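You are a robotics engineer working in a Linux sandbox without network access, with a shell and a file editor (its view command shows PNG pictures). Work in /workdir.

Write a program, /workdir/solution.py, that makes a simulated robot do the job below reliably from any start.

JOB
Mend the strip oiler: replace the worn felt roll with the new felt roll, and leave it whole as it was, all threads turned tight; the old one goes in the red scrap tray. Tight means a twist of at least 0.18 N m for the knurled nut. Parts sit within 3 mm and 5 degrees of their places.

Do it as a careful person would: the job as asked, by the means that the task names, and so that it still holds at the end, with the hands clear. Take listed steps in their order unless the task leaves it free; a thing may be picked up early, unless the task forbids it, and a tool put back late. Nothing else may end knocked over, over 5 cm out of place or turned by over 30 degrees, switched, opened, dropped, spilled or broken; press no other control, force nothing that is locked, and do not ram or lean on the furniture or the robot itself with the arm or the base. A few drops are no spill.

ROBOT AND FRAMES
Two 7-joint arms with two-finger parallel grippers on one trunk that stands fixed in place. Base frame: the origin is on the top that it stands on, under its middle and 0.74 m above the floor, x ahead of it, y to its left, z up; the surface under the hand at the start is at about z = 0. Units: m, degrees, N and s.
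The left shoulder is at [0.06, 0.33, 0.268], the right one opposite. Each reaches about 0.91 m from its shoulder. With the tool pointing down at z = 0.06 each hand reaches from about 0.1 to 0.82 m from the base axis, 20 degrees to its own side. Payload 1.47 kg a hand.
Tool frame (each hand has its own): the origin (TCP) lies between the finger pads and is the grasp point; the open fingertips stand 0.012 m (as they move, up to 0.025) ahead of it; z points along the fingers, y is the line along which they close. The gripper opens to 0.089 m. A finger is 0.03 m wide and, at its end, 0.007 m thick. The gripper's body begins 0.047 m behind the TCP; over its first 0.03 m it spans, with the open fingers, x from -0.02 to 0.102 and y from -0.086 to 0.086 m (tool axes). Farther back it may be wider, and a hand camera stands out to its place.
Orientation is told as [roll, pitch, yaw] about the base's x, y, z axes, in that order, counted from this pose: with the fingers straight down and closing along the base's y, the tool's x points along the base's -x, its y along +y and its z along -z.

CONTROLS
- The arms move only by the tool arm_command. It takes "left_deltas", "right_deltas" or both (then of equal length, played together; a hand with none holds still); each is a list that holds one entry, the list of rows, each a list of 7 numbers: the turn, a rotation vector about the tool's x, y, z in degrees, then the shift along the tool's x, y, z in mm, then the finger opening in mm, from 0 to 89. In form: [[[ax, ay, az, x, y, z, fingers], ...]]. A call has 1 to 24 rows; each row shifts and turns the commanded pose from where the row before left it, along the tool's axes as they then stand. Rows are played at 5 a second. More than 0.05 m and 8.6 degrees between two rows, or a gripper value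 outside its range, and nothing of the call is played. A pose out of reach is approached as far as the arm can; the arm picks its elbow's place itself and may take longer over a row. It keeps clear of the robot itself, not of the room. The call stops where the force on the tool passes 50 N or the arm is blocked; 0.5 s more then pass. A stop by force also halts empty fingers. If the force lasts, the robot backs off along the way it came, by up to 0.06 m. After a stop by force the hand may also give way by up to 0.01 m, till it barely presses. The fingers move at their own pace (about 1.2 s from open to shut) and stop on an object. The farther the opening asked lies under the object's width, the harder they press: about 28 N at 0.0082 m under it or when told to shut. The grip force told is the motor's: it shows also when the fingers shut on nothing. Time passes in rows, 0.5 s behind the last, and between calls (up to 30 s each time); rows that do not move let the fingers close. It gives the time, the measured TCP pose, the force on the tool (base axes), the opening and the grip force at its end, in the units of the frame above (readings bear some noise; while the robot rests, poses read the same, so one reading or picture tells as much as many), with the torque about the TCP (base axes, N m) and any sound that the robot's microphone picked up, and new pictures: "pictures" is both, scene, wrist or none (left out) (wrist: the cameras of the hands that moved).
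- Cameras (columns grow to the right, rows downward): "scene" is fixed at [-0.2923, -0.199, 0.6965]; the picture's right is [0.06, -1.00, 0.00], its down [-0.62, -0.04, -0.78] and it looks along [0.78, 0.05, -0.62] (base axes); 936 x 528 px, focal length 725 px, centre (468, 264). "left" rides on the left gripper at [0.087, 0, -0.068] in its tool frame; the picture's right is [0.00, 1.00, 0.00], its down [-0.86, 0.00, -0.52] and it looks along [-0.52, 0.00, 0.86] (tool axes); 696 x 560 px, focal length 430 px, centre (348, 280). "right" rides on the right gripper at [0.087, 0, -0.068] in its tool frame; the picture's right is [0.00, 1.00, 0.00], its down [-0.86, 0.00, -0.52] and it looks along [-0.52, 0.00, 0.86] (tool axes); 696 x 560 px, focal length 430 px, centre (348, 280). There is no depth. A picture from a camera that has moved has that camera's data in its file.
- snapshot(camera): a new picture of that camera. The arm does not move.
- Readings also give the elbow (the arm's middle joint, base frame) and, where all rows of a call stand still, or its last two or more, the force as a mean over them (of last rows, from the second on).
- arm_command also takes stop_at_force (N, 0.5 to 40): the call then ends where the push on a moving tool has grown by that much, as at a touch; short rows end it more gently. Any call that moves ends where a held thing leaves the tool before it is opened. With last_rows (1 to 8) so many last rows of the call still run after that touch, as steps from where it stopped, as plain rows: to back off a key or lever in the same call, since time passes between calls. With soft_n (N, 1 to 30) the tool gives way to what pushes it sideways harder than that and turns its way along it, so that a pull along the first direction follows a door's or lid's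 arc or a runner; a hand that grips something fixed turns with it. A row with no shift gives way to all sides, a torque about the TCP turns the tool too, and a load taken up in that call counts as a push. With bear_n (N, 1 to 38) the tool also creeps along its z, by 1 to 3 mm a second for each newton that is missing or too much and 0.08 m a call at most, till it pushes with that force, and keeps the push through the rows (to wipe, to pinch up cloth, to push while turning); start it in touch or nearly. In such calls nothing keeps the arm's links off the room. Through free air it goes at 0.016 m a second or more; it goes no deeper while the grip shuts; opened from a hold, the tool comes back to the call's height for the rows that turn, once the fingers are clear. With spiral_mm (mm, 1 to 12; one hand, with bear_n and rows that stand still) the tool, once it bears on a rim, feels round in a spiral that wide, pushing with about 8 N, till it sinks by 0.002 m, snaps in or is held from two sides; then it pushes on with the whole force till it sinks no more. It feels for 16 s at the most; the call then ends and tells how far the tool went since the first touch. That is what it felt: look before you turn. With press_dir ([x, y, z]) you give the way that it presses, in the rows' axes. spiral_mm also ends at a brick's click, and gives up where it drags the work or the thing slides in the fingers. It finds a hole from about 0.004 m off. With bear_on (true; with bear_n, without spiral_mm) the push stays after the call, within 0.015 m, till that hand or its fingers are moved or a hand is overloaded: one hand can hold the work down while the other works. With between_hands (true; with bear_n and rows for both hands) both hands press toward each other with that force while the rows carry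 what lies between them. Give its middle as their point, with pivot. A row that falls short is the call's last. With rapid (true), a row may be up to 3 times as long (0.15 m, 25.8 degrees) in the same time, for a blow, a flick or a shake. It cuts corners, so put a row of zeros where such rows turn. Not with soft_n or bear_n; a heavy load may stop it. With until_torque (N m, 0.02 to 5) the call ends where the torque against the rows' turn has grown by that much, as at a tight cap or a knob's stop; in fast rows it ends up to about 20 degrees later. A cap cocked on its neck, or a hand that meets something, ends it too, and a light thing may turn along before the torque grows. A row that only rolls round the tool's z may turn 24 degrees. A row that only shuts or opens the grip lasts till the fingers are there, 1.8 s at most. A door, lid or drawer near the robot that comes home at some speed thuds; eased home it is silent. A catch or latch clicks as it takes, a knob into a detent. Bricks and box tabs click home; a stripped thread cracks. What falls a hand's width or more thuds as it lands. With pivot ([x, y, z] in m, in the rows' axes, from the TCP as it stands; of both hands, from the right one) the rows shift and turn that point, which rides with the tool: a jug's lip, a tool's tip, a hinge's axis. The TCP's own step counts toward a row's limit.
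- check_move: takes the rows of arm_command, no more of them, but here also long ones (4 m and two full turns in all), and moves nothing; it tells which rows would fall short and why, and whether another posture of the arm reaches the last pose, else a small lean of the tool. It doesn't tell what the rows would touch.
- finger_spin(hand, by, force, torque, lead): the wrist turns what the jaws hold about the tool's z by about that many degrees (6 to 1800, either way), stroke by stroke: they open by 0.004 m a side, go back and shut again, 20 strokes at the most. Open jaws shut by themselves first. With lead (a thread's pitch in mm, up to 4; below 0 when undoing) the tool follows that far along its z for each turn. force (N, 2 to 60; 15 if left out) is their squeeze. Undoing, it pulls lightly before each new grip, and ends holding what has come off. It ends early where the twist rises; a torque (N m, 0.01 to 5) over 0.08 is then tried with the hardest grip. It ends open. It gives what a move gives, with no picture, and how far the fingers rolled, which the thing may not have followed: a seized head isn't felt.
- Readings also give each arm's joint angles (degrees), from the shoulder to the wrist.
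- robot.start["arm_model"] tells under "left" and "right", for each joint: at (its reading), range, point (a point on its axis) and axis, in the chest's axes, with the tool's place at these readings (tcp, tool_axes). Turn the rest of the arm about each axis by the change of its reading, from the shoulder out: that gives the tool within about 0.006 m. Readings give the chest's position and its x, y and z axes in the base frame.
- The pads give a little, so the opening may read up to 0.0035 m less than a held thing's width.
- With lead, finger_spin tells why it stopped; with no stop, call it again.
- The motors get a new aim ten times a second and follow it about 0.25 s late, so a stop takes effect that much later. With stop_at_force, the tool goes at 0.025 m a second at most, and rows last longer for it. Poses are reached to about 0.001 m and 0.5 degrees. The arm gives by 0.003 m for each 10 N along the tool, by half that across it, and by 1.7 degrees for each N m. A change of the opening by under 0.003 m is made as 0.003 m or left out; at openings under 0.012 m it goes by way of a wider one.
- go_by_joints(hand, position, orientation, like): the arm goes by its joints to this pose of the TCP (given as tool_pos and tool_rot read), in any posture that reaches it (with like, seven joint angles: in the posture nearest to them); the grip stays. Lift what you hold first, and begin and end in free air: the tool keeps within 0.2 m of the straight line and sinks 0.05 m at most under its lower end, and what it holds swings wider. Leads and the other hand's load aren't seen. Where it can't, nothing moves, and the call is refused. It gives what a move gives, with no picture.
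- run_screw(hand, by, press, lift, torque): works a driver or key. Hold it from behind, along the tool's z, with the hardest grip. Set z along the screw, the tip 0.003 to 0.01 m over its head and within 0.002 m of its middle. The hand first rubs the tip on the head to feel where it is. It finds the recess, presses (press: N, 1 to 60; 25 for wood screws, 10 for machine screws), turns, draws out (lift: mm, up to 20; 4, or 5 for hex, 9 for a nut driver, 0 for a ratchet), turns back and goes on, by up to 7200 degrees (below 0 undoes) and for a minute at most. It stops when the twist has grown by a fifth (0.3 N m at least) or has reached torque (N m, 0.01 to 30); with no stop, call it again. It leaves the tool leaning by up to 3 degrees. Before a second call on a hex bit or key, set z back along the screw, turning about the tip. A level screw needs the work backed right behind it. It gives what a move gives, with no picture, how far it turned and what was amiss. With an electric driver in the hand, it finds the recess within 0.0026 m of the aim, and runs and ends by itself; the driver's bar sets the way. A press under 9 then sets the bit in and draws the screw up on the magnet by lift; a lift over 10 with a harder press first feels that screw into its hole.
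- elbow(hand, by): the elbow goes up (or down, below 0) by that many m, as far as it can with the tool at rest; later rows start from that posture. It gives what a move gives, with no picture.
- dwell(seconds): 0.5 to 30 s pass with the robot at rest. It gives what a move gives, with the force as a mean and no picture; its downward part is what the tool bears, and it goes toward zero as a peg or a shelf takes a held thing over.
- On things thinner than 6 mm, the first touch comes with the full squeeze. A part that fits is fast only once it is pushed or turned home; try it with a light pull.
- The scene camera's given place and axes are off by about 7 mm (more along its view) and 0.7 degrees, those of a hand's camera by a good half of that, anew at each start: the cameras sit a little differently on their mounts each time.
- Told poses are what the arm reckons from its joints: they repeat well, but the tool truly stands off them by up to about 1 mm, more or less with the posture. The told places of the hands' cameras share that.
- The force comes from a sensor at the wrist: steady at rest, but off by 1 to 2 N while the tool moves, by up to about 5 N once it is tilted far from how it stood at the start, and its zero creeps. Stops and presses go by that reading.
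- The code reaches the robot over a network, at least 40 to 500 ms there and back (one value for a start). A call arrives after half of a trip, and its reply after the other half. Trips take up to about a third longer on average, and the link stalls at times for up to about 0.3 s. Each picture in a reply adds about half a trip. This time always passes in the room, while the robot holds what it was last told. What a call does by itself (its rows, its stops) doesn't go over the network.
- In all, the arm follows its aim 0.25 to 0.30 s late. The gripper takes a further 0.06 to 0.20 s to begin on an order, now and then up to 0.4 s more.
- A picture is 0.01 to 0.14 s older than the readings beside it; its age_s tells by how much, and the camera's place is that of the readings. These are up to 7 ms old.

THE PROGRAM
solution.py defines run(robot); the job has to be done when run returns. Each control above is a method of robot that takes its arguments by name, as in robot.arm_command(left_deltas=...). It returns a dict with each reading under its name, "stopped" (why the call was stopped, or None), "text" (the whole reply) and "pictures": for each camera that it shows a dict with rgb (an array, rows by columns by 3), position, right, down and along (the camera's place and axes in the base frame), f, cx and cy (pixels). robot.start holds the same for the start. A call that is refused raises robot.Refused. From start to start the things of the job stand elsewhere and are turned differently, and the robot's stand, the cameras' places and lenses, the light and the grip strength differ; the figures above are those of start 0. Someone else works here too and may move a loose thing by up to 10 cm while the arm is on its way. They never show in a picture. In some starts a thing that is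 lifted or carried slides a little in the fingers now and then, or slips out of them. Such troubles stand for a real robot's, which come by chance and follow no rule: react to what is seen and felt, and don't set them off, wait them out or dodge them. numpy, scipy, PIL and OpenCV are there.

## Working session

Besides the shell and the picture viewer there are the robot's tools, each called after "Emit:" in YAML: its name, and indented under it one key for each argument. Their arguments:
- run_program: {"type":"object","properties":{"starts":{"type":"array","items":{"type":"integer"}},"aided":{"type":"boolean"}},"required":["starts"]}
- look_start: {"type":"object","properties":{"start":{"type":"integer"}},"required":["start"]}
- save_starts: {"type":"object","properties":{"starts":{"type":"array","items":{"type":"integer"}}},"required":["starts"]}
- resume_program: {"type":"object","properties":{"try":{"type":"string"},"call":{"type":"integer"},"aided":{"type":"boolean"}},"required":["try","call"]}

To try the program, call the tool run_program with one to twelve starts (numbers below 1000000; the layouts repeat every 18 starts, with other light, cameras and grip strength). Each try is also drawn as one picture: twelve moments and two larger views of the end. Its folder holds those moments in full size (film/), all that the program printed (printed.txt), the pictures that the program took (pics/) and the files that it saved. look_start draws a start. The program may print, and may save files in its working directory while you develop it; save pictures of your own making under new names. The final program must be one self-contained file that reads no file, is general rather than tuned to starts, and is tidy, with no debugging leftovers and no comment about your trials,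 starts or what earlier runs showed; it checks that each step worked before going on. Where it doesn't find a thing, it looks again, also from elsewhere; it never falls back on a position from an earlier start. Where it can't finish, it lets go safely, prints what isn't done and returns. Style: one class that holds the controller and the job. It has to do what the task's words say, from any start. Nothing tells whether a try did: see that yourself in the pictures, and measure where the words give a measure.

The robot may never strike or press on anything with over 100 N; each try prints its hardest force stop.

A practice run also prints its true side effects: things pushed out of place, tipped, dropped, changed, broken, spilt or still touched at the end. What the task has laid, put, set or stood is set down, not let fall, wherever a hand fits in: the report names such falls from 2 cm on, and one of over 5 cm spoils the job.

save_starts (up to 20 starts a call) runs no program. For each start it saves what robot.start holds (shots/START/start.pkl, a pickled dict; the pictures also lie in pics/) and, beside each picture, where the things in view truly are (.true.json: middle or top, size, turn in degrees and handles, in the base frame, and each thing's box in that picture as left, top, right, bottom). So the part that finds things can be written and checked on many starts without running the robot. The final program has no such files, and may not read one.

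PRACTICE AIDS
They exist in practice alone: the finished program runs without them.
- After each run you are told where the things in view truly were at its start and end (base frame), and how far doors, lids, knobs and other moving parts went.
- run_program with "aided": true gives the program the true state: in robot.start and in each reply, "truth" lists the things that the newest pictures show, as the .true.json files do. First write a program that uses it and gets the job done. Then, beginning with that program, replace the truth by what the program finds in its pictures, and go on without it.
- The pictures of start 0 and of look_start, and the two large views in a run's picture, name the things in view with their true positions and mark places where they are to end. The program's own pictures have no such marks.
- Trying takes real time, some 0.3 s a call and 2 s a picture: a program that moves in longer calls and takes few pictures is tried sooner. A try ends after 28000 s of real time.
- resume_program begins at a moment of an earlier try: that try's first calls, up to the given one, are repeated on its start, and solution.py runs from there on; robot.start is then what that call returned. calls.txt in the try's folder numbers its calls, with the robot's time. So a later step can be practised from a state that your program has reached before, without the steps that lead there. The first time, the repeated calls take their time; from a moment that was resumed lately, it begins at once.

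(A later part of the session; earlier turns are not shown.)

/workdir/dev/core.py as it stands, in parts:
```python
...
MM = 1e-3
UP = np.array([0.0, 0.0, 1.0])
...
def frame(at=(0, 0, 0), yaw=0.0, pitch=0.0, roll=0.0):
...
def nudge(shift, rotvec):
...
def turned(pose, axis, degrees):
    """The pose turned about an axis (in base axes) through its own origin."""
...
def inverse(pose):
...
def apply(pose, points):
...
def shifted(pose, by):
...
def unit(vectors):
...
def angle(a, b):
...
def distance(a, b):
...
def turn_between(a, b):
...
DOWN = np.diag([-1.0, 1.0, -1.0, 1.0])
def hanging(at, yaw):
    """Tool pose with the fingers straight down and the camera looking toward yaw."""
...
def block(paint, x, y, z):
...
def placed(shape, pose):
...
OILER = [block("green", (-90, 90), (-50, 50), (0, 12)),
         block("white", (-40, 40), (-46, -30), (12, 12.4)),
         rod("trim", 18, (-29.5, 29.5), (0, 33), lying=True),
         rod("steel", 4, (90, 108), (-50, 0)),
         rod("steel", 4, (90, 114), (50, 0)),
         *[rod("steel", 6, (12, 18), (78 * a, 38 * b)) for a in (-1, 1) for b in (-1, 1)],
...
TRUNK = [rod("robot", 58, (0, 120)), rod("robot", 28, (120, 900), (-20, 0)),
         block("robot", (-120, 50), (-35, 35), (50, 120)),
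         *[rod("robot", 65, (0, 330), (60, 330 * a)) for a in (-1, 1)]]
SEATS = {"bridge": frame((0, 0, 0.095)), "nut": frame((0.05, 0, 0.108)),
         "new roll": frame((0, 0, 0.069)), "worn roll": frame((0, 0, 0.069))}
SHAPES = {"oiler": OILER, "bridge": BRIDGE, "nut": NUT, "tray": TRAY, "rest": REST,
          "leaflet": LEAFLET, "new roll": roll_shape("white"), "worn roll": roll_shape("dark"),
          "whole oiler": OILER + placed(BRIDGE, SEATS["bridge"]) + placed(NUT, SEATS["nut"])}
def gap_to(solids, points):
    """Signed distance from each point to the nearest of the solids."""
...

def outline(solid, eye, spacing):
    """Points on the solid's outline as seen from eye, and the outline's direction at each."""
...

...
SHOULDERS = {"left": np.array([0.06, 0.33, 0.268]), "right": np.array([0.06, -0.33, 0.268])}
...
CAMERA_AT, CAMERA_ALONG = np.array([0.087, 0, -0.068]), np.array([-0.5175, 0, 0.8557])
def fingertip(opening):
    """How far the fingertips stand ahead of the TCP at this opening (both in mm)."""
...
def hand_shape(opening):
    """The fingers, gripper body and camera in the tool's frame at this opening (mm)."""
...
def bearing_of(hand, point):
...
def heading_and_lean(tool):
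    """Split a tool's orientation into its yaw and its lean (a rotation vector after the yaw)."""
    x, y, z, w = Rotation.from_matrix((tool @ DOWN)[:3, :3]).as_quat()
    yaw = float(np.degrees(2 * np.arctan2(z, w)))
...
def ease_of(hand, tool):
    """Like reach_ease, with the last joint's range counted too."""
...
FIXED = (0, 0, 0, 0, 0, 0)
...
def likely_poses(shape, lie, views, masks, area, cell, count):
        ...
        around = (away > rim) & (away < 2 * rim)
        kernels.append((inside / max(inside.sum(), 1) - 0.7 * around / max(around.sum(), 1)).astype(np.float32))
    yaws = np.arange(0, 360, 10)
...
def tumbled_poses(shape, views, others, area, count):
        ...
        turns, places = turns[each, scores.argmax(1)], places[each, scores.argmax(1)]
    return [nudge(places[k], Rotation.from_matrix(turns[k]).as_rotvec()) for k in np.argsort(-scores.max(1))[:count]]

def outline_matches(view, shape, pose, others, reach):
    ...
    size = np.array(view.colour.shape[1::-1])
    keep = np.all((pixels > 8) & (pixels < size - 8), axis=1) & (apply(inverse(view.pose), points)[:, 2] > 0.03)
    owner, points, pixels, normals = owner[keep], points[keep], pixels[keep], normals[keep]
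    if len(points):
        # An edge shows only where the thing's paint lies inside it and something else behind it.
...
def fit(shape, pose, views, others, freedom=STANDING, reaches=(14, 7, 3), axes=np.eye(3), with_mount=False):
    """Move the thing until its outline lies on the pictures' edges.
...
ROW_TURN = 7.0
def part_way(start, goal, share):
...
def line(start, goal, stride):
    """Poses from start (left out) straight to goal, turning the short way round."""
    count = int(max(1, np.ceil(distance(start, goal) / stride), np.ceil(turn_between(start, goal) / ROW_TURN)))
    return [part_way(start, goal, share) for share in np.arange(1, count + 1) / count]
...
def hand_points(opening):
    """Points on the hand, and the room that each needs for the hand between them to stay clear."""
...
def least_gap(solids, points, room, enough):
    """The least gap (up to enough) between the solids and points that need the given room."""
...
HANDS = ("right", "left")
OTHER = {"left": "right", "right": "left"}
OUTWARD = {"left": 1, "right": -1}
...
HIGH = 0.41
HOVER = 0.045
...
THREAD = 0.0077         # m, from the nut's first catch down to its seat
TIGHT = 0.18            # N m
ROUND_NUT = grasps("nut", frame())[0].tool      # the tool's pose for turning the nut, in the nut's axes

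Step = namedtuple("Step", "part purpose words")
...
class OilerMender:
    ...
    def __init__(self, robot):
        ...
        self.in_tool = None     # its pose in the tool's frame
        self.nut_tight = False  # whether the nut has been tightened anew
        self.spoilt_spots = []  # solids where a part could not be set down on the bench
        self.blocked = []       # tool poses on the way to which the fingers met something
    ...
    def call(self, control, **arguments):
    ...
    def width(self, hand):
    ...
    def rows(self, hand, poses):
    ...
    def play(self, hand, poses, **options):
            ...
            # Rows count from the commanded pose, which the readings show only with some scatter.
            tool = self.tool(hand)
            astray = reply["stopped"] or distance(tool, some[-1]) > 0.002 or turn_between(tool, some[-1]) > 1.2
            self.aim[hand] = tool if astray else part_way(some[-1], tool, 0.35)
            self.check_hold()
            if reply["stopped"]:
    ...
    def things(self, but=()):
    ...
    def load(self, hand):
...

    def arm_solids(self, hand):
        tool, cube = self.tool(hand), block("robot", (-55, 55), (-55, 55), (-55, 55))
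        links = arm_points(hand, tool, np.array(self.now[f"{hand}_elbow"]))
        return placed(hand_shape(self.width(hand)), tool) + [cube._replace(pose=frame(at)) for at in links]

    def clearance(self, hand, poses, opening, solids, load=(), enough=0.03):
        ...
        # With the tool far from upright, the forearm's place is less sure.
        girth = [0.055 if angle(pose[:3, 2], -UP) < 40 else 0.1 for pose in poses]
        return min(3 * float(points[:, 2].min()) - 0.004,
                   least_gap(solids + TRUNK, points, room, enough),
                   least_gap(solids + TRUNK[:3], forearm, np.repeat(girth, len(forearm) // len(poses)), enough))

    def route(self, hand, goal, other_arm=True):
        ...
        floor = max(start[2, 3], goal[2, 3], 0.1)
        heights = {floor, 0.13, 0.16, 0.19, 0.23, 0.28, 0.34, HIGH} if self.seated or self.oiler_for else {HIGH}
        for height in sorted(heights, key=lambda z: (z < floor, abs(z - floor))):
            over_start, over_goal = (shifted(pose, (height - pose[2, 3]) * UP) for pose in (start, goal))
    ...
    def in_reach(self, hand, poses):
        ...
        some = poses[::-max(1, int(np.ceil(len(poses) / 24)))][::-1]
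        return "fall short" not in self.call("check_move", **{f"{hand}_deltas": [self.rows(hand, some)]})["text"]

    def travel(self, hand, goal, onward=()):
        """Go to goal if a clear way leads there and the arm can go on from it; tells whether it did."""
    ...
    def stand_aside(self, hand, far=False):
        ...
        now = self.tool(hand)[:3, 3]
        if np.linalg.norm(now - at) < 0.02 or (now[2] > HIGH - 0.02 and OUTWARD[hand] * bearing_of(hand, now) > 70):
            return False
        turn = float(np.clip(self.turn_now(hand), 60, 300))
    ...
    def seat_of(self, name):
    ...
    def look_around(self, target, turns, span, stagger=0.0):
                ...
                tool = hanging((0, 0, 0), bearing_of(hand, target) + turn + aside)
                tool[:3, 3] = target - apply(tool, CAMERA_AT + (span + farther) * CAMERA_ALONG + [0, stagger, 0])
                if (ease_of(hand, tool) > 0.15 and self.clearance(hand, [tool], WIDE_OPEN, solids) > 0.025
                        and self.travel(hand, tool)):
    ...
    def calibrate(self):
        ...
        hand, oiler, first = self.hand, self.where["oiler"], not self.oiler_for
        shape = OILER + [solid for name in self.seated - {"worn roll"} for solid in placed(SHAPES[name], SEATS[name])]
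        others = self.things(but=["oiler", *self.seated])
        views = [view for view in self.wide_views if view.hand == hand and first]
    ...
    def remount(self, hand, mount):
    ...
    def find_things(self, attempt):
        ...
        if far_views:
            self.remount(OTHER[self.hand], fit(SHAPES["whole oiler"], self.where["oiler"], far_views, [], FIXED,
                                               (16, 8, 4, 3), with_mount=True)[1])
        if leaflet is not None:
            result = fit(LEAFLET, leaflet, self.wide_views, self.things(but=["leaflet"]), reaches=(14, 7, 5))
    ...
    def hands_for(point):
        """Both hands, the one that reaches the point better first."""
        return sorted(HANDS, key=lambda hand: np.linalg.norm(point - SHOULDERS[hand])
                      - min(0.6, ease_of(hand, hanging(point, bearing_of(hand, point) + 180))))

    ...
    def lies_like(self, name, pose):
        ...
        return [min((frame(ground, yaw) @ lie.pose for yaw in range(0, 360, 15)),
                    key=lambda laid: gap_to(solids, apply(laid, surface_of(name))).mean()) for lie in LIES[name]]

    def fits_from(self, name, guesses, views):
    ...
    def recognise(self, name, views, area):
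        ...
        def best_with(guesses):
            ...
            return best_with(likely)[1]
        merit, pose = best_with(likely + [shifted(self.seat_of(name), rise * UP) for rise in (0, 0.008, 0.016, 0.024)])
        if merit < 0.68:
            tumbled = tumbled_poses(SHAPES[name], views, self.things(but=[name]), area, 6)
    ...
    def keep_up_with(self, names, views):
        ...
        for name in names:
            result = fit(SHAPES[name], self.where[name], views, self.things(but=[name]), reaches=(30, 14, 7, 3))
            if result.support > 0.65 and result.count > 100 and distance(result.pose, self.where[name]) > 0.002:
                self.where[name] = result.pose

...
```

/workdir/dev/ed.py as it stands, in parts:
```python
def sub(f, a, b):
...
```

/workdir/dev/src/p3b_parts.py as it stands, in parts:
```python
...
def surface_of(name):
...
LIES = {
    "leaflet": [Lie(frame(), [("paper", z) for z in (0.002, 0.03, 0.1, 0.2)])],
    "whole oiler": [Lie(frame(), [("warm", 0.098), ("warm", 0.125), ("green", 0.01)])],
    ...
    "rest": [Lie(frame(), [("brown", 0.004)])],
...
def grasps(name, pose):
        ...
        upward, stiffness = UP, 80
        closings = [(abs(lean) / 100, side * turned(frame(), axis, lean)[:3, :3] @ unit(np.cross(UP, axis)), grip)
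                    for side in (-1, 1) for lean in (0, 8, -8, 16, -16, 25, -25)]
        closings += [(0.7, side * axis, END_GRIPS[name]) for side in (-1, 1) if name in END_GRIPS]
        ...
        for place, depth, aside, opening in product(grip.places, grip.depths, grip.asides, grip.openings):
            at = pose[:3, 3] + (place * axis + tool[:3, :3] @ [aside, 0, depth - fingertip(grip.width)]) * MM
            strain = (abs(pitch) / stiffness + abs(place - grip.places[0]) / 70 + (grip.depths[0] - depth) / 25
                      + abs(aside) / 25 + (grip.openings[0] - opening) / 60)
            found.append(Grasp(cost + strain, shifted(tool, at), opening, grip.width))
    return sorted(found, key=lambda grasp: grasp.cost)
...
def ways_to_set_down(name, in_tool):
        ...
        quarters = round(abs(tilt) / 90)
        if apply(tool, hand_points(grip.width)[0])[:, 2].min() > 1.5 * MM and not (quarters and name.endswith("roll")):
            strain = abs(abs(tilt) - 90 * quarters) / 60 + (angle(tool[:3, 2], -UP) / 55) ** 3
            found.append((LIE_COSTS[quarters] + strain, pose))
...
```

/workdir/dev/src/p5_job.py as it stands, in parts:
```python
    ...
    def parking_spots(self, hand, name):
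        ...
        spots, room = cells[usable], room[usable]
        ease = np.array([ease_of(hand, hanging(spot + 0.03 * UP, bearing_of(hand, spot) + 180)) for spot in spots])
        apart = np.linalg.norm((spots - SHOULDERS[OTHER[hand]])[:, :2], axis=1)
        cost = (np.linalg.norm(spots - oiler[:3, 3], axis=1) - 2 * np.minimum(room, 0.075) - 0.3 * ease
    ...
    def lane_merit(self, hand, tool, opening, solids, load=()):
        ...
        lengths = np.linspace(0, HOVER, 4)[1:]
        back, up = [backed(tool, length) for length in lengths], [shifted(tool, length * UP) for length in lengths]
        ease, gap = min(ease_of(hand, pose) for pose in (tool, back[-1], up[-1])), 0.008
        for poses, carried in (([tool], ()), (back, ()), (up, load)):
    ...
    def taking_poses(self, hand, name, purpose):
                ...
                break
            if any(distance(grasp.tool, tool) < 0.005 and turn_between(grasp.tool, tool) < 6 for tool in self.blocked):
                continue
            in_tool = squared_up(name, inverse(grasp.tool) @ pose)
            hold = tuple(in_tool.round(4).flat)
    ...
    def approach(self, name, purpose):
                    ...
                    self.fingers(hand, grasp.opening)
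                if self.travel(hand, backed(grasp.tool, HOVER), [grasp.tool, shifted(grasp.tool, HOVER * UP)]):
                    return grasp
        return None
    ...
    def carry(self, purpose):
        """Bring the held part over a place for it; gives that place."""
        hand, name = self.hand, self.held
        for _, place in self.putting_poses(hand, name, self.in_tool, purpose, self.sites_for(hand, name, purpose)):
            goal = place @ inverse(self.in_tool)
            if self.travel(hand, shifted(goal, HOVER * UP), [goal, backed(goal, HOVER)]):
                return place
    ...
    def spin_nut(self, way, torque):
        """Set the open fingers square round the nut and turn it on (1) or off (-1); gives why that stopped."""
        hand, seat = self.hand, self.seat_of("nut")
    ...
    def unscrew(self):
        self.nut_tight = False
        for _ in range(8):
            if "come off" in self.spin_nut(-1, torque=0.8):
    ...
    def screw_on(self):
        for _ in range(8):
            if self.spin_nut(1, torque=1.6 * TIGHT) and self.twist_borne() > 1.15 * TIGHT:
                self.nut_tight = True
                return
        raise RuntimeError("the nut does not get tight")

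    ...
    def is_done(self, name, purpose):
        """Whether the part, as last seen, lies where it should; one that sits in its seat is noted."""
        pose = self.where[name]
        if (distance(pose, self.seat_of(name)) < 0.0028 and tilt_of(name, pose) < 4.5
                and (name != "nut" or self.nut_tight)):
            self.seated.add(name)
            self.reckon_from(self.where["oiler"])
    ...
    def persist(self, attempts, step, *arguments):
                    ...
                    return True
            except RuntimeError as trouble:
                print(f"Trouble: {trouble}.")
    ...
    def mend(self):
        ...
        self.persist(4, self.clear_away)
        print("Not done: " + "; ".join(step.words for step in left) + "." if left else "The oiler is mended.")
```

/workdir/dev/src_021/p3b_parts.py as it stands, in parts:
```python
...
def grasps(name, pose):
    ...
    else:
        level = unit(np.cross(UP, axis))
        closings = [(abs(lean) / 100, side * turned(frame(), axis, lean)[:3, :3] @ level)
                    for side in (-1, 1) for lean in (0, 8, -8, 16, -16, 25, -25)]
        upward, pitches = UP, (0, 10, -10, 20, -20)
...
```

View /workdir/start0/pics/000_scene.png

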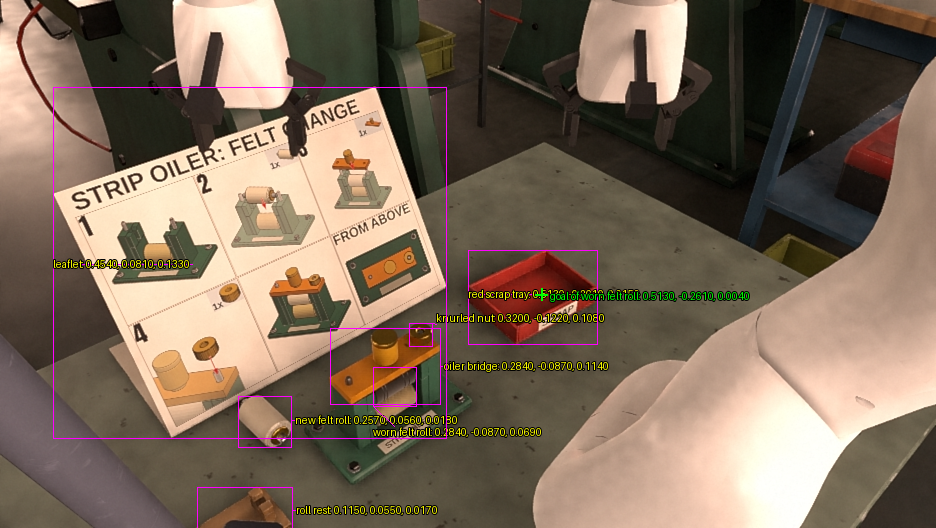

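```bash
cd /workdir; python3 - <<'E'
import pickle,numpy as np,glob
s=pickle.load(open(sorted(glob.glob('shots/*/start.pkl'))[0],'rb'))
for h in ('left','right'):
    m=s['arm_model'][h]
    print(h, {k:v for k,v in m.items() if k!='joints'} if isinstance(m,dict) else '')
    for j in m['joints']: print(j)
E
ls runs/028_start14 runs/028_start14/film | grep -v pkl
```

```text
left {'at': [38.13, -10.82, 1.26, 113.69, 0.21, 77.11, -140.74], 'range': [[-175.0, 175.0], [-116.0, 118.0], [-175.0, 175.0], [-3.0, 181.0], [-175.0, 175.0], [-95.0, 178.0], [-175.0, 175.0]], 'point': [[0.06, 0.33, 0.0], [0.06, 0.33, 0.0], [0.0167, 0.364, 0.2878], [0.0566, 0.3312, 0.2977], [0.3281, 0.1085, 0.297], [0.3281, 0.1085, 0.297], [0.387, 0.0604, 0.2]], 'axis': [[0.0, 0.0, -1.0], [0.6174, 0.7867, 0.0], [0.1477, -0.1159, -0.9822], [0.6342, 0.7732, 0.0041], [-0.7544, 0.6175, 0.2227], [0.6335, 0.7737, 0.0006], [-0.0006, -0.0002, 1.0]], 'slides': [False, False, False, False, False, False, False], 'tcp': [0.387, 0.0604, 0.0502], 'tool_axes': [[-1.0, 0.0008, -0.0006], [0.0008, 1.0, 0.0002], [0.0006, 0.0002, -1.0]]}
runs/028_start14:
calls.txt
film
film.png
log.txt
pics
printed.txt
solution.py

runs/028_start14/film:
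00_0s.png
01_36s.png
02_69s.png
03_90s.png
04_319s.png
05_447s.png
06_616s.png
07_852s.png
08_1167s.png
09_1363s.png
10_1606s.png
11_1894s.pngTraceback (most recent call last):
  File "<stdin>", line 6, in <module>
KeyError: 'joints'
```

```bash
cd /workdir/dev; cat ed.py; cat t11.py | head -60; grep -n "in_sight" *.py src/*.py | grep -v "^core" | cut -c1-120; awk 'length>110{print FILENAME": "FNR": "length}' src/*.py; python3 -m pyflakes core.py 2>&1 | head; cat src/p6_run.py
```

```text
def sub(f, a, b):
    f='/workdir/dev/src/'+f
    s=open(f).read(); assert s.count(a)==1,(f,a,s.count(a)); open(f,'w').write(s.replace(a,b))
def between(f, a, b, new):
    f='/workdir/dev/src/'+f
    s=open(f).read(); assert s.count(a)==1,(f,a,s.count(a)); i=s.index(a); j=s.index(b,i+1) if b else len(s); open(f,'w').write(s[:i]+new+s[j:])
# offline grasp planning on true layouts
exec(open('st.py').read())
for i in map(int,sys.argv[1:]):
    r=R(); r.start=pickle.load(open(f'/workdir/shots/{i}/start.pkl','rb'))
    m=OilerMender(r); V,T=load(i); m.wide_views=V[:6]
    m.where=dict(T); m.seated={'nut','bridge','worn roll'}; m.hand=m.hands_for(apply(T['oiler'],[0,0,.08]))[0]
    print('start',i,m.hand[0],end=': ')
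    for name,purpose in (('nut','bench'),('bridge','bench'),('worn roll','tray'),('new roll','seat'),('bridge','seat'),('nut','seat')):
        t0=time.time(); o=[]; P={}
        for h in HANDS:
            F=P[h]=m.taking_poses(h,name,purpose)
            o.append(f'{h[0]}{F[0][0]:.2f}' if F else h[0]+'--')
        print(name[:3],*o,f'{time.time()-t0:.0f}s',end=' ')
        h=m.hand if P[m.hand] else OTHER[m.hand]
        it=squared_up(name,inverse(P[h][0][1].tool)@m.where.pop(name)); m.seated.discard(name)
        pl=m.putting_poses(h,name,it,purpose,m.sites_for(h,name,purpose))[0][1]; m.where[name]=pl
        if purpose=='seat': m.seated.add(name)
        print(pl[:2,3].round(2) if purpose=='bench' else '',end='| ')
    print()
off.py:33:            p = p[in_sight(sol, eye, p, .004)]
t18.py:21:            px=project(v,pts); ok=in_sight(sol,v.pose[:3,3],pts,.01)&np.all((px>5)&(px<[690,554]),1)
src/p1_geometry.py:181:def in_sight(solids, eye, points, slack=0.0):
src/p2_vision.py: 140: 112
src/p2_vision.py: 188: 117
src/p2_vision.py: 209: 112
src/p3_motion.py: 17: 111
src/p3b_parts.py: 68: 114
src/p3b_parts.py: 79: 111
src/p3b_parts.py: 113: 119
src/p4_ctrl.py: 87: 111
src/p4_ctrl.py: 162: 112
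src/p4_ctrl.py: 174: 112
src/p4_ctrl.py: 189: 113
src/p4_ctrl.py: 218: 116
src/p4_ctrl.py: 261: 113
src/p4_ctrl.py: 305: 118
src/p4_ctrl.py: 339: 112
src/p4_ctrl.py: 372: 113
src/p4_ctrl.py: 397: 119
src/p4_ctrl.py: 407: 112
src/p4_ctrl.py: 408: 112
src/p5_job.py: 26: 115
src/p5_job.py: 39: 115
src/p5_job.py: 70: 119
src/p5_job.py: 111: 111
src/p5_job.py: 161: 115
src/p5_job.py: 228: 111
python3.13: No module named pyflakes


def run(robot):
    OilerMender(robot).mend()
```

```bash
cd /workdir/dev; python3 - <<'E'
from ed import *
import re
s=open('src/p1_geometry.py').read()
i=s.index('def in_sight'); j=s.index('def outline(')
fn=s[i:j]; open('src/p1_geometry.py','w').write(s[:i]+s[j:])
o=open('off.py').read(); open('off.py','w').write(o+'\n\n'+fn)

# shoulder housing of the other arm
sub('p4_ctrl.py','''    def arm_solids(self, hand):''','''    def shoulder_solids(self, hand):
        """The second joint's housing, which lies across the shoulder and turns with the first joint."""
        yaw = -OUTWARD[hand] * self.now[f"{hand}_joint angles"][0]
        return placed([block("robot", (-45, 45), (-125, 125), (-50, 110))], frame(SHOULDERS[hand], yaw))

    def arm_solids(self, hand):''')
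sub('p4_ctrl.py','''        girth = [0.055 if angle(pose[:3, 2], -UP) < 40 else 0.1 for pose in poses]
        return min(3 * float(points[:, 2].min()) - 0.004,
                   least_gap(solids + TRUNK, points, room, enough),
                   least_gap(solids + TRUNK[:3], forearm, np.repeat(girth, len(forearm) // len(poses)), enough))''',
'''        girth = np.repeat([0.055 if angle(pose[:3, 2], -UP) < 40 else 0.1 for pose in poses],
                          len(forearm) // len(poses))
        return min(3 * float(points[:, 2].min()) - 0.004,
                   least_gap(solids + TRUNK + self.shoulder_solids(OTHER[hand]), points, room, enough),
                   least_gap(solids + TRUNK[:3], forearm, girth, enough))''')

# the measured twist
sub('p4_ctrl.py','''        self.nut_tight = False  # whether the nut has been tightened anew
''','''        self.nut_twist = 0.0    # the twist that the nut has borne since it was put back
''')
sub('p4_ctrl.py','''TIGHT = 0.18            # N m
''','''TIGHT = 0.18            # N m
SURELY_TIGHT = 1.15 * TIGHT
''')
sub('p5_job.py','''        self.nut_tight = False
        for''','''        self.nut_twist = 0.0
        for''')
sub('p5_job.py','''            if self.spin_nut(1, torque=1.6 * TIGHT) and self.twist_borne() > 1.15 * TIGHT:
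                self.nut_tight = True
                return
''','''            if self.spin_nut(1, torque=1.6 * TIGHT):
                self.nut_twist = self.twist_borne()
                if self.nut_twist > SURELY_TIGHT:
                    return
''')
sub('p5_job.py','''(name != "nut" or self.nut_tight)''','''(name != "nut" or self.nut_twist > SURELY_TIGHT)''')
sub('p5_job.py','''        print("Not done: " + "; ".join(step.words for step in left) + "." if left else "The oiler is mended.")
''','''        if left:
            print(f"Not done: {'; '.join(step.words for step in left)}.")
        else:
            print(f"The oiler is mended; its nut bears {self.nut_twist:.2f} N m.")
''')
sub('p5_job.py','''            except RuntimeError as trouble:''','''            except (RuntimeError, ValueError, cv2.error) as trouble:''')

# long lines
sub('p2_vision.py','''        kernels.append((inside / max(inside.sum(), 1) - 0.7 * around / max(around.sum(), 1)).astype(np.float32))''',
'''        kernels.append(np.float32(inside / max(inside.sum(), 1) - 0.7 * around / max(around.sum(), 1)))''')
sub('p2_vision.py','''    return [nudge(places[k], Rotation.from_matrix(turns[k]).as_rotvec()) for k in np.argsort(-scores.max(1))[:count]]''',
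'''    best = np.argsort(-scores.max(1))[:count]
    return [nudge(places[k], Rotation.from_matrix(turns[k]).as_rotvec()) for k in best]''')
sub('p2_vision.py','''    keep = np.all((pixels > 8) & (pixels < size - 8), axis=1) & (apply(inverse(view.pose), points)[:, 2] > 0.03)
''','''    keep = np.all((pixels > 8) & (pixels < size - 8), axis=1)
    keep &= apply(inverse(view.pose), points)[:, 2] > 0.03
''')
sub('p3_motion.py','''    count = int(max(1, np.ceil(distance(start, goal) / stride), np.ceil(turn_between(start, goal) / ROW_TURN)))''',
'''    count = int(np.ceil(max(1, distance(start, goal) / stride, turn_between(start, goal) / ROW_TURN)))''')
sub('p3b_parts.py','''        closings = [(abs(lean) / 100, side * turned(frame(), axis, lean)[:3, :3] @ unit(np.cross(UP, axis)), grip)
''','''        level = unit(np.cross(UP, axis))
        closings = [(abs(lean) / 100, apply(turned(frame(), axis, lean), side * level), grip)
''')
sub('p3b_parts.py','''            at = pose[:3, 3] + (place * axis + tool[:3, :3] @ [aside, 0, depth - fingertip(grip.width)]) * MM
            strain = (abs(pitch) / stiffness + abs(place - grip.places[0]) / 70 + (grip.depths[0] - depth) / 25
                      + abs(aside) / 25 + (grip.openings[0] - opening) / 60)
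''','''            at = pose[:3, 3] + (place * axis + tool[:3, :3] @ [aside, 0, depth - fingertip(grip.width)]) * MM
            strain = (abs(pitch) / stiffness + abs(place - grip.places[0]) / 70 + abs(aside) / 25
                      + (grip.depths[0] - depth) / 25 + (grip.openings[0] - opening) / 60)
''')
sub('p3b_parts.py','''        if apply(tool, hand_points(grip.width)[0])[:, 2].min() > 1.5 * MM and not (quarters and name.endswith("roll")):
''','''        off_the_bench = apply(tool, hand_points(grip.width)[0])[:, 2].min() > 1.5 * MM
        if off_the_bench and not (quarters and name.endswith("roll")):
''')
sub('p4_ctrl.py','''            tool = self.tool(hand)
            astray = reply["stopped"] or distance(tool, some[-1]) > 0.002 or turn_between(tool, some[-1]) > 1.2
            self.aim[hand] = tool if astray else part_way(some[-1], tool, 0.35)
''','''            tool, aim = self.tool(hand), some[-1]
            astray = reply["stopped"] or distance(tool, aim) > 0.002 or turn_between(tool, aim) > 1.2
            self.aim[hand] = tool if astray else part_way(aim, tool, 0.35)
''')
sub('p4_ctrl.py','''        return placed(hand_shape(self.width(hand)), tool) + [cube._replace(pose=frame(at)) for at in links]''',
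'''        return placed(hand_shape(self.width(hand)), tool) + [cube._replace(pose=frame(at)) for at in links]''')
sub('p4_ctrl.py','''        heights = {floor, 0.13, 0.16, 0.19, 0.23, 0.28, 0.34, HIGH} if self.seated or self.oiler_for else {HIGH}
''','''        bench_known = self.seated or self.oiler_for
        heights = {floor, 0.13, 0.16, 0.19, 0.23, 0.28, 0.34, HIGH} if bench_known else {HIGH}
''')
sub('p4_ctrl.py','''        return "fall short" not in self.call("check_move", **{f"{hand}_deltas": [self.rows(hand, some)]})["text"]''',
'''        reply = self.call("check_move", **{f"{hand}_deltas": [self.rows(hand, some)]})
        return "fall short" not in reply["text"]''')
sub('p4_ctrl.py','''        if np.linalg.norm(now - at) < 0.02 or (now[2] > HIGH - 0.02 and OUTWARD[hand] * bearing_of(hand, now) > 70):
''','''        far_already = now[2] > HIGH - 0.02 and OUTWARD[hand] * bearing_of(hand, now) > 70
        if far_already or np.linalg.norm(now - at) < 0.02:
''')
sub('p4_ctrl.py','''                tool[:3, 3] = target - apply(tool, CAMERA_AT + (span + farther) * CAMERA_ALONG + [0, stagger, 0])
''','''                sighted = CAMERA_AT + (span + farther) * CAMERA_ALONG + [0, stagger, 0]
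                tool = shifted(tool, target - apply(tool, sighted))
''')
sub('p4_ctrl.py','''        shape = OILER + [solid for name in self.seated - {"worn roll"} for solid in placed(SHAPES[name], SEATS[name])]
''','''        shape = sum((placed(SHAPES[name], SEATS[name]) for name in sorted(self.seated - {"worn roll"})), OILER)
''')
sub('p4_ctrl.py','''            self.remount(OTHER[self.hand], fit(SHAPES["whole oiler"], self.where["oiler"], far_views, [], FIXED,
                                               (16, 8, 4, 3), with_mount=True)[1])
''','''            _, mount = fit(SHAPES["whole oiler"], self.where["oiler"], far_views, [], FIXED, (16, 8, 4, 3),
                           with_mount=True)
            self.remount(OTHER[self.hand], mount)
''')
sub('p4_ctrl.py','''                    key=lambda laid: gap_to(solids, apply(laid, surface_of(name))).mean()) for lie in LIES[name]]''',
'''                    key=lambda laid: gap_to(solids, apply(laid, surface_of(name))).mean())
                for lie in LIES[name]]''')
sub('p4_ctrl.py','''        merit, pose = best_with(likely + [shifted(self.seat_of(name), rise * UP) for rise in (0, 0.008, 0.016, 0.024)])
''','''        likely += [shifted(self.seat_of(name), rise * UP) for rise in (0, 0.008, 0.016, 0.024)]
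        merit, pose = best_with(likely)
''')
sub('p4_ctrl.py','''            result = fit(SHAPES[name], self.where[name], views, self.things(but=[name]), reaches=(30, 14, 7, 3))
            if result.support > 0.65 and result.count > 100 and distance(result.pose, self.where[name]) > 0.002:
''','''            pose = self.where[name]
            result = fit(SHAPES[name], pose, views, self.things(but=[name]), reaches=(30, 14, 7, 3))
            if result.support > 0.65 and result.count > 100 and distance(result.pose, pose) > 0.002:
''')
sub('p5_job.py','''        ease = np.array([ease_of(hand, hanging(spot + 0.03 * UP, bearing_of(hand, spot) + 180)) for spot in spots])
''','''        ease = np.array([ease_at(hand, spot + 0.03 * UP) for spot in spots])
''')
sub('p4_ctrl.py','''        return sorted(HANDS, key=lambda hand: np.linalg.norm(point - SHOULDERS[hand])
                      - min(0.6, ease_of(hand, hanging(point, bearing_of(hand, point) + 180))))''',
'''        return sorted(HANDS, key=lambda hand: np.linalg.norm(point - SHOULDERS[hand])
                      - min(0.6, ease_at(hand, point)))''')
s=open('src/p1_geometry.py').read()
open('src/p1_geometry.py','w').write(s+'''

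def ease_at(hand, point):
    """The ease at this point, with the fingers straight down and the last joint in mid range."""
    return ease_of(hand, hanging(point, bearing_of(hand, point) + 180))
''')
sub('p5_job.py','''        back, up = [backed(tool, length) for length in lengths], [shifted(tool, length * UP) for length in lengths]
''','''        back = [backed(tool, length) for length in lengths]
        up = [shifted(tool, length * UP) for length in lengths]
''')
sub('p5_job.py','''            if any(distance(grasp.tool, tool) < 0.005 and turn_between(grasp.tool, tool) < 6 for tool in self.blocked):
''','''            if any(distance(grasp.tool, tool) < 0.005 and turn_between(grasp.tool, tool) < 6
                   for tool in self.blocked):
''')
sub('p5_job.py','''                if self.travel(hand, backed(grasp.tool, HOVER), [grasp.tool, shifted(grasp.tool, HOVER * UP)]):
''','''                onward = [grasp.tool, shifted(grasp.tool, HOVER * UP)]
                if self.travel(hand, backed(grasp.tool, HOVER), onward):
''')
sub('p5_job.py','''        hand, name = self.hand, self.held
        for _, place in self.putting_poses(hand, name, self.in_tool, purpose, self.sites_for(hand, name, purpose)):
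''','''        hand, name = self.hand, self.held
        sites = self.sites_for(hand, name, purpose)
        for _, place in self.putting_poses(hand, name, self.in_tool, purpose, sites):
''')
sub('p5_job.py','''"""Set the open fingers square round the nut and turn it on (1) or off (-1); gives why that stopped."""''',
'''"""Square the open fingers round the nut and turn it on (1) or off (-1); gives why that stopped."""''')
E
sh build.sh; awk 'length>110{print FILENAME": "FNR": "length}' src/*.py
python3 - <<'E'
import ast,re
src=open('/workdir/dev/core.py').read(); t=ast.parse(src)
names=[n.name for n in ast.walk(t) if isinstance(n,ast.FunctionDef)]
for n in t.body:
    if isinstance(n,ast.Assign):
        for x in ast.walk(n.targets[0]):
            if isinstance(x,ast.Name): names.append(x.id)
print([n for n in names if len(re.findall(r'\b'+n+r'\b',src))<2])
# unused locals
for f in ast.walk(t):
    if isinstance(f,ast.FunctionDef):
        st={x.id for x in ast.walk(f) if isinstance(x,ast.Name) and isinstance(x.ctx,ast.Store)}|{a.arg for a in f.args.args}
        ld={x.id for x in ast.walk(f) if isinstance(x,ast.Name) and isinstance(x.ctx,ast.Load)}
        if st-ld-{'_','self'}: print(f.name, st-ld-{'_','self'})
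E
(python3 t11.py 0 1 2 3 4 5 6 7 8 > o1.txt 2>&1 &  python3 t11.py 9 10 11 12 13 14 15 16 17 > o2.txt 2>&1; wait); cat o1.txt o2.txt
```

```text
src/p4_ctrl.py: 316: 111
['__init__', 'mend']
heading_and_lean {'x', 'y'}
likely_poses {'score'}
start 0 r: nut r1.15 l1.15 1s [ 0.34 -0.27]| bri r1.30 l1.30 1s [ 0.34 -0.43]| wor r1.30 l0.78 3s | new r1.07 l1.30 1s | bri r1.30 l-0.06 1s | nut r1.30 l1.11 0s | 
start 1 l: nut r1.15 l1.15 1s [0.35 0.26]| bri r1.25 l1.30 1s [0.45 0.38]| wor r1.28 l1.30 0s | new r0.04 l0.05 13s | bri r-0.11 l1.30 1s | nut r1.13 l1.30 0s | 
start 2 l: nut r1.15 l1.15 1s [0.6  0.21]| bri r1.24 l1.30 1s [0.36 0.21]| wor r1.28 l1.30 0s | new r0.93 l1.05 2s | bri r1.24 l1.30 0s | nut r0.12 l1.30 2s | 
start 3 r: nut r1.15 l1.15 1s [ 0.33 -0.16]| bri r1.30 l1.21 1s [ 0.21 -0.06]| wor r1.30 l1.24 0s | new r0.31 l0.17 14s | bri r1.30 l1.30 0s | nut r1.30 l1.30 0s | 
start 4 r: nut r1.15 l1.10 1s [ 0.42 -0.29]| bri r1.30 l1.30 1s [ 0.54 -0.39]| wor r1.28 l0.80 4s | new r1.30 l1.22 1s | bri r1.30 l-- 1s | nut r1.30 l0.63 1s | 
start 5 r: nut r1.15 l1.00 1s [ 0.49 -0.29]| bri r1.30 l1.22 1s [ 0.63 -0.35]| wor r1.30 l-0.60 4s | new r1.30 l1.30 0s | bri r1.30 l-- 1s | nut r1.30 l0.17 2s | 
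start 6 r: nut r1.15 l1.15 1s [ 0.45 -0.15]| bri r1.30 l1.30 1s [ 0.63 -0.31]| wor r1.30 l1.02 1s | new r0.99 l1.21 1s | bri r1.30 l-- 1s | nut r1.30 l1.24 0s | 
start 7 r: nut r1.15 l1.04 1s [ 0.35 -0.27]| bri r1.30 l1.30 1s [ 0.37 -0.43]| wor r1.30 l-- 4s | new r0.91 l0.94 5s | bri r1.30 l-- 2s | nut r1.30 l1.08 0s | 
start 8 r: nut r1.15 l1.00 2s [ 0.35 -0.24]| bri r1.30 l1.29 1s [ 0.35 -0.42]| wor r1.30 l0.84 3s | new r1.30 l1.30 0s | bri r1.30 l-- 2s | nut r1.30 l1.19 0s | 
start 9 l: nut r1.15 l1.15 1s [0.31 0.19]| bri r1.30 l1.30 1s [0.37 0.33]| wor r1.19 l1.30 1s | new r0.87 l0.78 9s | bri r0.69 l1.30 1s | nut r1.30 l1.30 0s | 
start 10 r: nut r1.15 l1.15 1s [0.44 0.13]| bri r1.30 l1.30 1s [ 0.28 -0.15]| wor r1.30 l1.30 0s | new r1.10 l1.30 1s | bri r1.29 l1.30 0s | nut r1.30 l1.30 0s | 
start 11 r: nut r1.15 l1.12 1s [ 0.38 -0.3 ]| bri r1.30 l1.30 1s [ 0.5 -0.4]| wor r1.30 l0.78 3s | new r1.22 l1.30 0s | bri r1.30 l-- 1s | nut r1.30 l0.65 1s | 
start 12 r: nut r1.15 l1.15 1s [ 0.42 -0.26]| bri r1.30 l1.30 1s [ 0.58 -0.44]| wor r1.30 l0.72 3s | new r0.96 l0.79 4s | bri r1.30 l-- 2s | nut r1.30 l1.03 1s | 
start 13 r: nut r1.15 l1.15 1s [ 0.44 -0.18]| bri r1.30 l1.30 1s [ 0.55 -0.36]| wor r1.30 l1.30 0s | new r1.30 l1.22 0s | bri r1.30 l-- 2s | nut r1.30 l1.21 0s | 
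start 14 r: nut r1.15 l1.15 1s [ 0.14 -0.03]| bri r1.30 l1.30 1s [ 0.32 -0.45]| wor r1.30 l1.04 1s | new r1.11 l1.30 1s | bri r1.30 l-0.41 2s | nut r1.30 l1.30 0s | 
start 15 l: nut r1.15 l1.15 1s [0.52 0.22]| bri r1.19 l1.30 1s [0.64 0.3 ]| wor r1.22 l1.30 0s | new r0.03 l0.08 11s | bri r-- l1.30 1s | nut r0.61 l1.30 1s | 
start 16 r: nut r1.15 l1.09 1s [ 0.43 -0.27]| bri r1.30 l1.30 1s [ 0.31 -0.49]| wor r1.30 l-- 3s | new r1.06 l1.11 1s | bri r1.30 l-- 1s | nut r1.30 l0.67 1s | 
start 17 r: nut r1.15 l0.95 2s [ 0.53 -0.28]| bri r1.30 l1.24 1s [ 0.59 -0.42]| wor r1.30 l0.20 3s | new r0.73 l0.72 9s | bri r1.30 l-- 1s | nut r1.30 l0.15 2s | 
```

```bash
cd /workdir/dev; python3 - <<'E'
from ed import *
s=open('src/p4_ctrl.py').read()
a='''        shape = sum((placed(SHAPES[name], SEATS[name]) for name in sorted(self.seated - {"worn roll"})), OILER)
'''
if a in s:
    sub('p4_ctrl.py',a,'''        shape = OILER + [solid for name in sorted(self.seated - {"worn roll"})
                         for solid in placed(SHAPES[name], SEATS[name])]
''')
s=open('src/p1_geometry.py').read()
a='''    x, y, z, w = Rotation.from_matrix((tool @ DOWN)[:3, :3]).as_quat()'''
if a in s: sub('p1_geometry.py',a,'''    z, w = Rotation.from_matrix((tool @ DOWN)[:3, :3]).as_quat()[2:]''')
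E
cat > final.sh <<'E'
cd /workdir/dev; sh build.sh; cat core.py src/p6_run.py > ../solution.py; python -m py_compile ../solution.py; wc -l ../solution.py; md5sum ../solution.py
E
sh final.sh; awk 'length>110{print FILENAME": "FNR": "length}' ../solution.py; grep -n "open(\|pickle\|truth\|log(" ../solution.py | grep -v np.log; tail -20 ../solution.py; ls ../runs | tail -3
```

```text
1609 ../solution.py
844b5b79c6acc965401a63b60ad98bfd  ../solution.py
            self.where[self.held], self.held = self.tool(self.hand) @ self.in_tool, None
        if self.hand:
            self.draw_back()
            self.stand_aside(self.hand)
        return True

    def mend(self):
        left = list(STEPS)
        if self.persist(2, self.find_things):
            while left and self.persist(16, self.move, left[0].part, left[0].purpose):
                left.pop(0)
        self.persist(4, self.clear_away)
        if left:
            print(f"Not done: {'; '.join(step.words for step in left)}.")
        else:
            print(f"The oiler is mended; its nut bears {self.nut_twist:.2f} N m.")


def run(robot):
    OilerMender(robot).mend()
028_start3
028_start5
028_start7
```

Emit:
run_program:
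  starts: [108,109,110,111,112,113,114,115,116]

```text
start 108: the program ran to its end; ended at 784 s after 250 calls; force stops 0; side effects: none; picture: runs/029_start108/film.png
truly, at the start (base frame, m): new felt roll middle [0.257, 0.056, 0.018], turned -131.0 degrees; oiler bridge middle [0.284, -0.087, 0.114], turned -45.0 degrees; knurled nut middle [0.32, -0.122, 0.108], turned -45.0 degrees; worn felt roll middle [0.284, -0.087, 0.069], turned -45.0 degrees; scrap top [0.513, -0.261, 0.004], turned -50.0 degrees; leaflet middle [0.454, 0.081, 0.133], turned -45.0 degrees; red scrap tray middle [0.513, -0.261, 0.015], turned -50.0 degrees
truly, at the end (base frame, m): new felt roll middle [0.284, -0.087, 0.069], turned -45.0 degrees; oiler bridge middle [0.285, -0.087, 0.114], turned -45.0 degrees; knurled nut middle [0.32, -0.122, 0.108], turned -15.0 degrees; worn felt roll middle [0.513, -0.263, 0.022], turned 130.0 degrees; scrap top [0.513, -0.261, 0.004], turned -50.0 degrees
The oiler is mended; its nut bears 0.34 N m.

start 109: the program ran to its end; ended at 719 s after 246 calls; force stops 0; side effects: none; picture: runs/029_start109/film.png
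truly, at the start (base frame, m): new felt roll middle [0.498, 0.097, 0.018], turned 38.0 degrees; oiler bridge middle [0.43, 0.137, 0.114], turned -148.0 degrees; knurled nut middle [0.388, 0.11, 0.108], turned -148.0 degrees; worn felt roll middle [0.43, 0.137, 0.069], turned -148.0 degrees; scrap top [0.213, 0.125, 0.004], turned -177.0 degrees; leaflet middle [0.517, -0.065, 0.133], turned -151.0 degrees; red scrap tray middle [0.213, 0.125, 0.015], turned -177.0 degrees
truly, at the end (base frame, m): new felt roll middle [0.431, 0.137, 0.069], turned 32.0 degrees; oiler bridge middle [0.43, 0.137, 0.114], turned -148.0 degrees; knurled nut middle [0.388, 0.11, 0.108], turned -152.0 degrees; worn felt roll middle [0.213, 0.125, 0.022], turned -177.0 degrees; scrap top [0.214, 0.124, 0.004], turned -177.0 degrees
The oiler is mended; its nut bears 0.28 N m.

start 110: the program ran to its end; ended at 714 s after 243 calls; force stops 0; side effects: none; picture: runs/029_start110/film.png
truly, at the start (base frame, m): new felt roll middle [0.494, 0.131, 0.018], turned -116.0 degrees; oiler bridge middle [0.52, 0.051, 0.114], turned -168.0 degrees; knurled nut middle [0.471, 0.041, 0.108], turned -168.0 degrees; worn felt roll middle [0.52, 0.051, 0.069], turned -168.0 degrees; scrap top [0.297, 0.009, 0.004], turned -173.0 degrees; leaflet middle [0.621, -0.143, 0.133], turned -168.0 degrees; red scrap tray middle [0.297, 0.009, 0.015], turned -173.0 degrees
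truly, at the end (base frame, m): new felt roll middle [0.521, 0.051, 0.069], turned -168.0 degrees; oiler bridge middle [0.52, 0.051, 0.114], turned -168.0 degrees; knurled nut middle [0.471, 0.041, 0.108], turned 3.0 degrees; worn felt roll middle [0.297, 0.008, 0.022], turned 7.0 degrees; scrap top [0.297, 0.009, 0.004], turned -173.0 degrees
The oiler is mended; its nut bears 0.32 N m.

start 111: the program ran to its end; ended at 790 s after 269 calls; force stops 0; side effects: none; picture: runs/029_start111/film.png
truly, at the start (base frame, m): new felt roll middle [0.499, -0.205, 0.018], turned -16.0 degrees; oiler bridge middle [0.508, -0.083, 0.114], turned 176.0 degrees; knurled nut middle [0.458, -0.08, 0.108], turned 176.0 degrees; worn felt roll middle [0.508, -0.083, 0.069], turned 176.0 degrees; scrap top [0.41, 0.032, 0.004], turned -145.0 degrees; red scrap tray middle [0.41, 0.032, 0.015], turned -145.0 degrees; leaflet middle [0.603, -0.333, 0.133], turned 176.0 degrees
truly, at the end (base frame, m): new felt roll middle [0.508, -0.083, 0.069], turned -4.0 degrees; oiler bridge middle [0.508, -0.083, 0.114], turned 176.0 degrees; knurled nut middle [0.458, -0.08, 0.108], turned 26.0 degrees; worn felt roll middle [0.41, 0.032, 0.022], turned -145.0 degrees; scrap top [0.41, 0.032, 0.004], turned -145.0 degrees; leaflet middle [0.603, -0.333, 0.133], turned 176.0 degrees
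The oiler is mended; its nut bears 0.31 N m.

start 112: the program ran to its end; ended at 859 s after 266 calls; force stops 0; side effects: none; picture: runs/029_start112/film.png
truly, at the start (base frame, m): new felt roll middle [0.27, -0.017, 0.018], turned 102.0 degrees; oiler bridge middle [0.28, -0.171, 0.114], turned -51.0 degrees; knurled nut middle [0.312, -0.21, 0.108], turned -51.0 degrees; worn felt roll middle [0.28, -0.171, 0.069], turned -51.0 degrees; scrap top [0.296, -0.376, 0.004], turned -48.0 degrees; leaflet middle [0.465, -0.021, 0.133], turned -51.0 degrees; red scrap tray middle [0.296, -0.376, 0.015], turned -48.0 degrees
truly, at the end (base frame, m): new felt roll middle [0.28, -0.171, 0.069], turned 129.0 degrees; oiler bridge middle [0.28, -0.171, 0.114], turned -51.0 degrees; knurled nut middle [0.312, -0.21, 0.108], turned -58.0 degrees; worn felt roll middle [0.296, -0.376, 0.022], turned -48.0 degrees; scrap top [0.296, -0.376, 0.004], turned -48.0 degrees; red scrap tray middle [0.296, -0.376, 0.015], turned -48.0 degrees
The oiler is mended; its nut bears 0.34 N m.

start 113: the program ran to its end; ended at 605 s after 290 calls; force stops 0; side effects: none; picture: runs/029_start113/film.png
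truly, at the start (base frame, m): new felt roll middle [0.235, 0.011, 0.018], turned -98.0 degrees; oiler bridge middle [0.351, -0.175, 0.114], turned -41.0 degrees; knurled nut middle [0.389, -0.208, 0.108], turned -41.0 degrees; worn felt roll middle [0.351, -0.175, 0.069], turned -41.0 degrees; scrap top [0.391, -0.408, 0.004], turned -53.0 degrees; red scrap tray middle [0.391, -0.408, 0.015], turned -53.0 degrees; leaflet middle [0.491, 0.011, 0.133], turned -42.0 degrees; roll rest middle [0.171, -0.047, 0.017], turned -41.0 degrees
truly, at the end (base frame, m): new felt roll middle [0.235, 0.011, 0.018], turned -98.0 degrees; oiler bridge middle [0.492, -0.326, 0.018], turned -104.0 degrees; worn felt roll middle [0.351, -0.175, 0.069], turned -41.0 degrees; scrap top [0.391, -0.408, 0.004], turned -53.0 degrees; red scrap tray middle [0.391, -0.408, 0.015], turned -53.0 degrees; leaflet middle [0.491, 0.011, 0.133], turned -42.0 degrees; roll rest middle [0.171, -0.047, 0.017], turned -41.0 degrees
Trouble: the nut slipped out of the fingers.
Trouble: the bridge slipped out of the fingers.
Trouble: the bridge seems to have moved.
Trouble: the right hand fell short (out of reach).
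Trouble: the right hand fell short (out of reach).
Trouble: the right hand fell short (out of reach).
Trouble: the right hand fell short (out of reach).
Trouble: the right hand fell short (out of reach).
Trouble: the right hand fell short (out of reach).
Trouble: the right hand fell short (out of reach).
Trouble: the right hand fell short (out of reach).
Trouble: the right hand fell short (out of reach).
Trouble: the right hand fell short (out of reach).
Trouble: the right hand fell short (out of reach).
Trouble: the right hand fell short (out of reach).
Trouble: the right hand fell short (out of reach).
Trouble: the right hand fell short (out of reach).
Not done: take off the bridge; put the worn roll in the scrap tray; fit the new roll; put the bridge back; screw the nut on tight.

start 114: the program ran to its end; ended at 746 s after 276 calls; force stops 0; side effects: none; picture: runs/029_start114/film.png
truly, at the start (base frame, m): new felt roll middle [0.247, -0.269, 0.018], turned -24.0 degrees; oiler bridge middle [0.31, -0.092, 0.114], turned -47.0 degrees; knurled nut middle [0.344, -0.128, 0.108], turned -47.0 degrees; worn felt roll middle [0.31, -0.092, 0.069], turned -47.0 degrees; scrap top [0.413, -0.298, 0.004], turned -73.0 degrees; leaflet middle [0.486, 0.036, 0.133], turned -47.0 degrees; red scrap tray middle [0.413, -0.298, 0.015], turned -73.0 degrees; roll rest middle [0.144, 0.055, 0.017], turned -47.0 degrees
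truly, at the end (base frame, m): new felt roll middle [0.309, -0.091, 0.069], turned 133.0 degrees; oiler bridge middle [0.31, -0.091, 0.114], turned -47.0 degrees; knurled nut middle [0.344, -0.128, 0.108], turned 65.0 degrees; worn felt roll middle [0.414, -0.297, 0.022], turned 107.0 degrees; scrap top [0.414, -0.298, 0.004], turned -73.0 degrees; red scrap tray middle [0.414, -0.298, 0.015], turned -73.0 degrees
The oiler is mended; its nut bears 0.26 N m.

start 115: the program ran to its end; ended at 769 s after 257 calls; force stops 0; side effects: none; picture: runs/029_start115/film.png
truly, at the start (base frame, m): new felt roll middle [0.338, -0.008, 0.018], turned 23.0 degrees; oiler bridge middle [0.393, -0.134, 0.114], turned -33.0 degrees; knurled nut middle [0.435, -0.161, 0.108], turned -33.0 degrees; worn felt roll middle [0.393, -0.134, 0.069], turned -33.0 degrees; scrap top [0.581, -0.327, 0.004], turned -14.0 degrees; leaflet middle [0.542, 0.061, 0.133], turned -33.0 degrees; roll rest middle [0.198, -0.032, 0.017], turned -33.0 degrees; red scrap tray middle [0.581, -0.327, 0.015], turned -14.0 degrees
truly, at the end (base frame, m): new felt roll middle [0.393, -0.134, 0.069], turned 147.0 degrees; oiler bridge middle [0.394, -0.134, 0.114], turned -33.0 degrees; knurled nut middle [0.435, -0.161, 0.108], turned -38.0 degrees; worn felt roll middle [0.58, -0.328, 0.022], turned -14.0 degrees; scrap top [0.581, -0.327, 0.004], turned -14.0 degrees
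The oiler is mended; its nut bears 0.27 N m.

start 116: the program ran to its end; ended at 844 s after 291 calls; force stops 0; side effects: none; picture: runs/029_start116/film.png
truly, at the start (base frame, m): new felt roll middle [0.191, -0.038, 0.023], turned 15.0 degrees; oiler bridge middle [0.406, -0.137, 0.114], turned -40.0 degrees; knurled nut middle [0.444, -0.169, 0.108], turned -40.0 degrees; worn felt roll middle [0.406, -0.137, 0.069], turned -40.0 degrees; scrap top [0.496, -0.305, 0.004], turned -57.0 degrees; red scrap tray middle [0.496, -0.305, 0.015], turned -57.0 degrees; leaflet middle [0.582, -0.064, 0.133], turned -46.0 degrees; roll rest middle [0.131, -0.044, 0.017], turned -69.0 degrees
truly, at the end (base frame, m): new felt roll middle [0.406, -0.138, 0.069], turned -40.0 degrees; oiler bridge middle [0.405, -0.137, 0.114], turned -40.0 degrees; knurled nut middle [0.444, -0.169, 0.108], turned -44.0 degrees; worn felt roll middle [0.496, -0.306, 0.022], turned 123.0 degrees; scrap top [0.497, -0.305, 0.004], turned -57.0 degrees
Trouble: the new roll seems to have moved.
The oiler is mended; its nut bears 0.25 N m.
```

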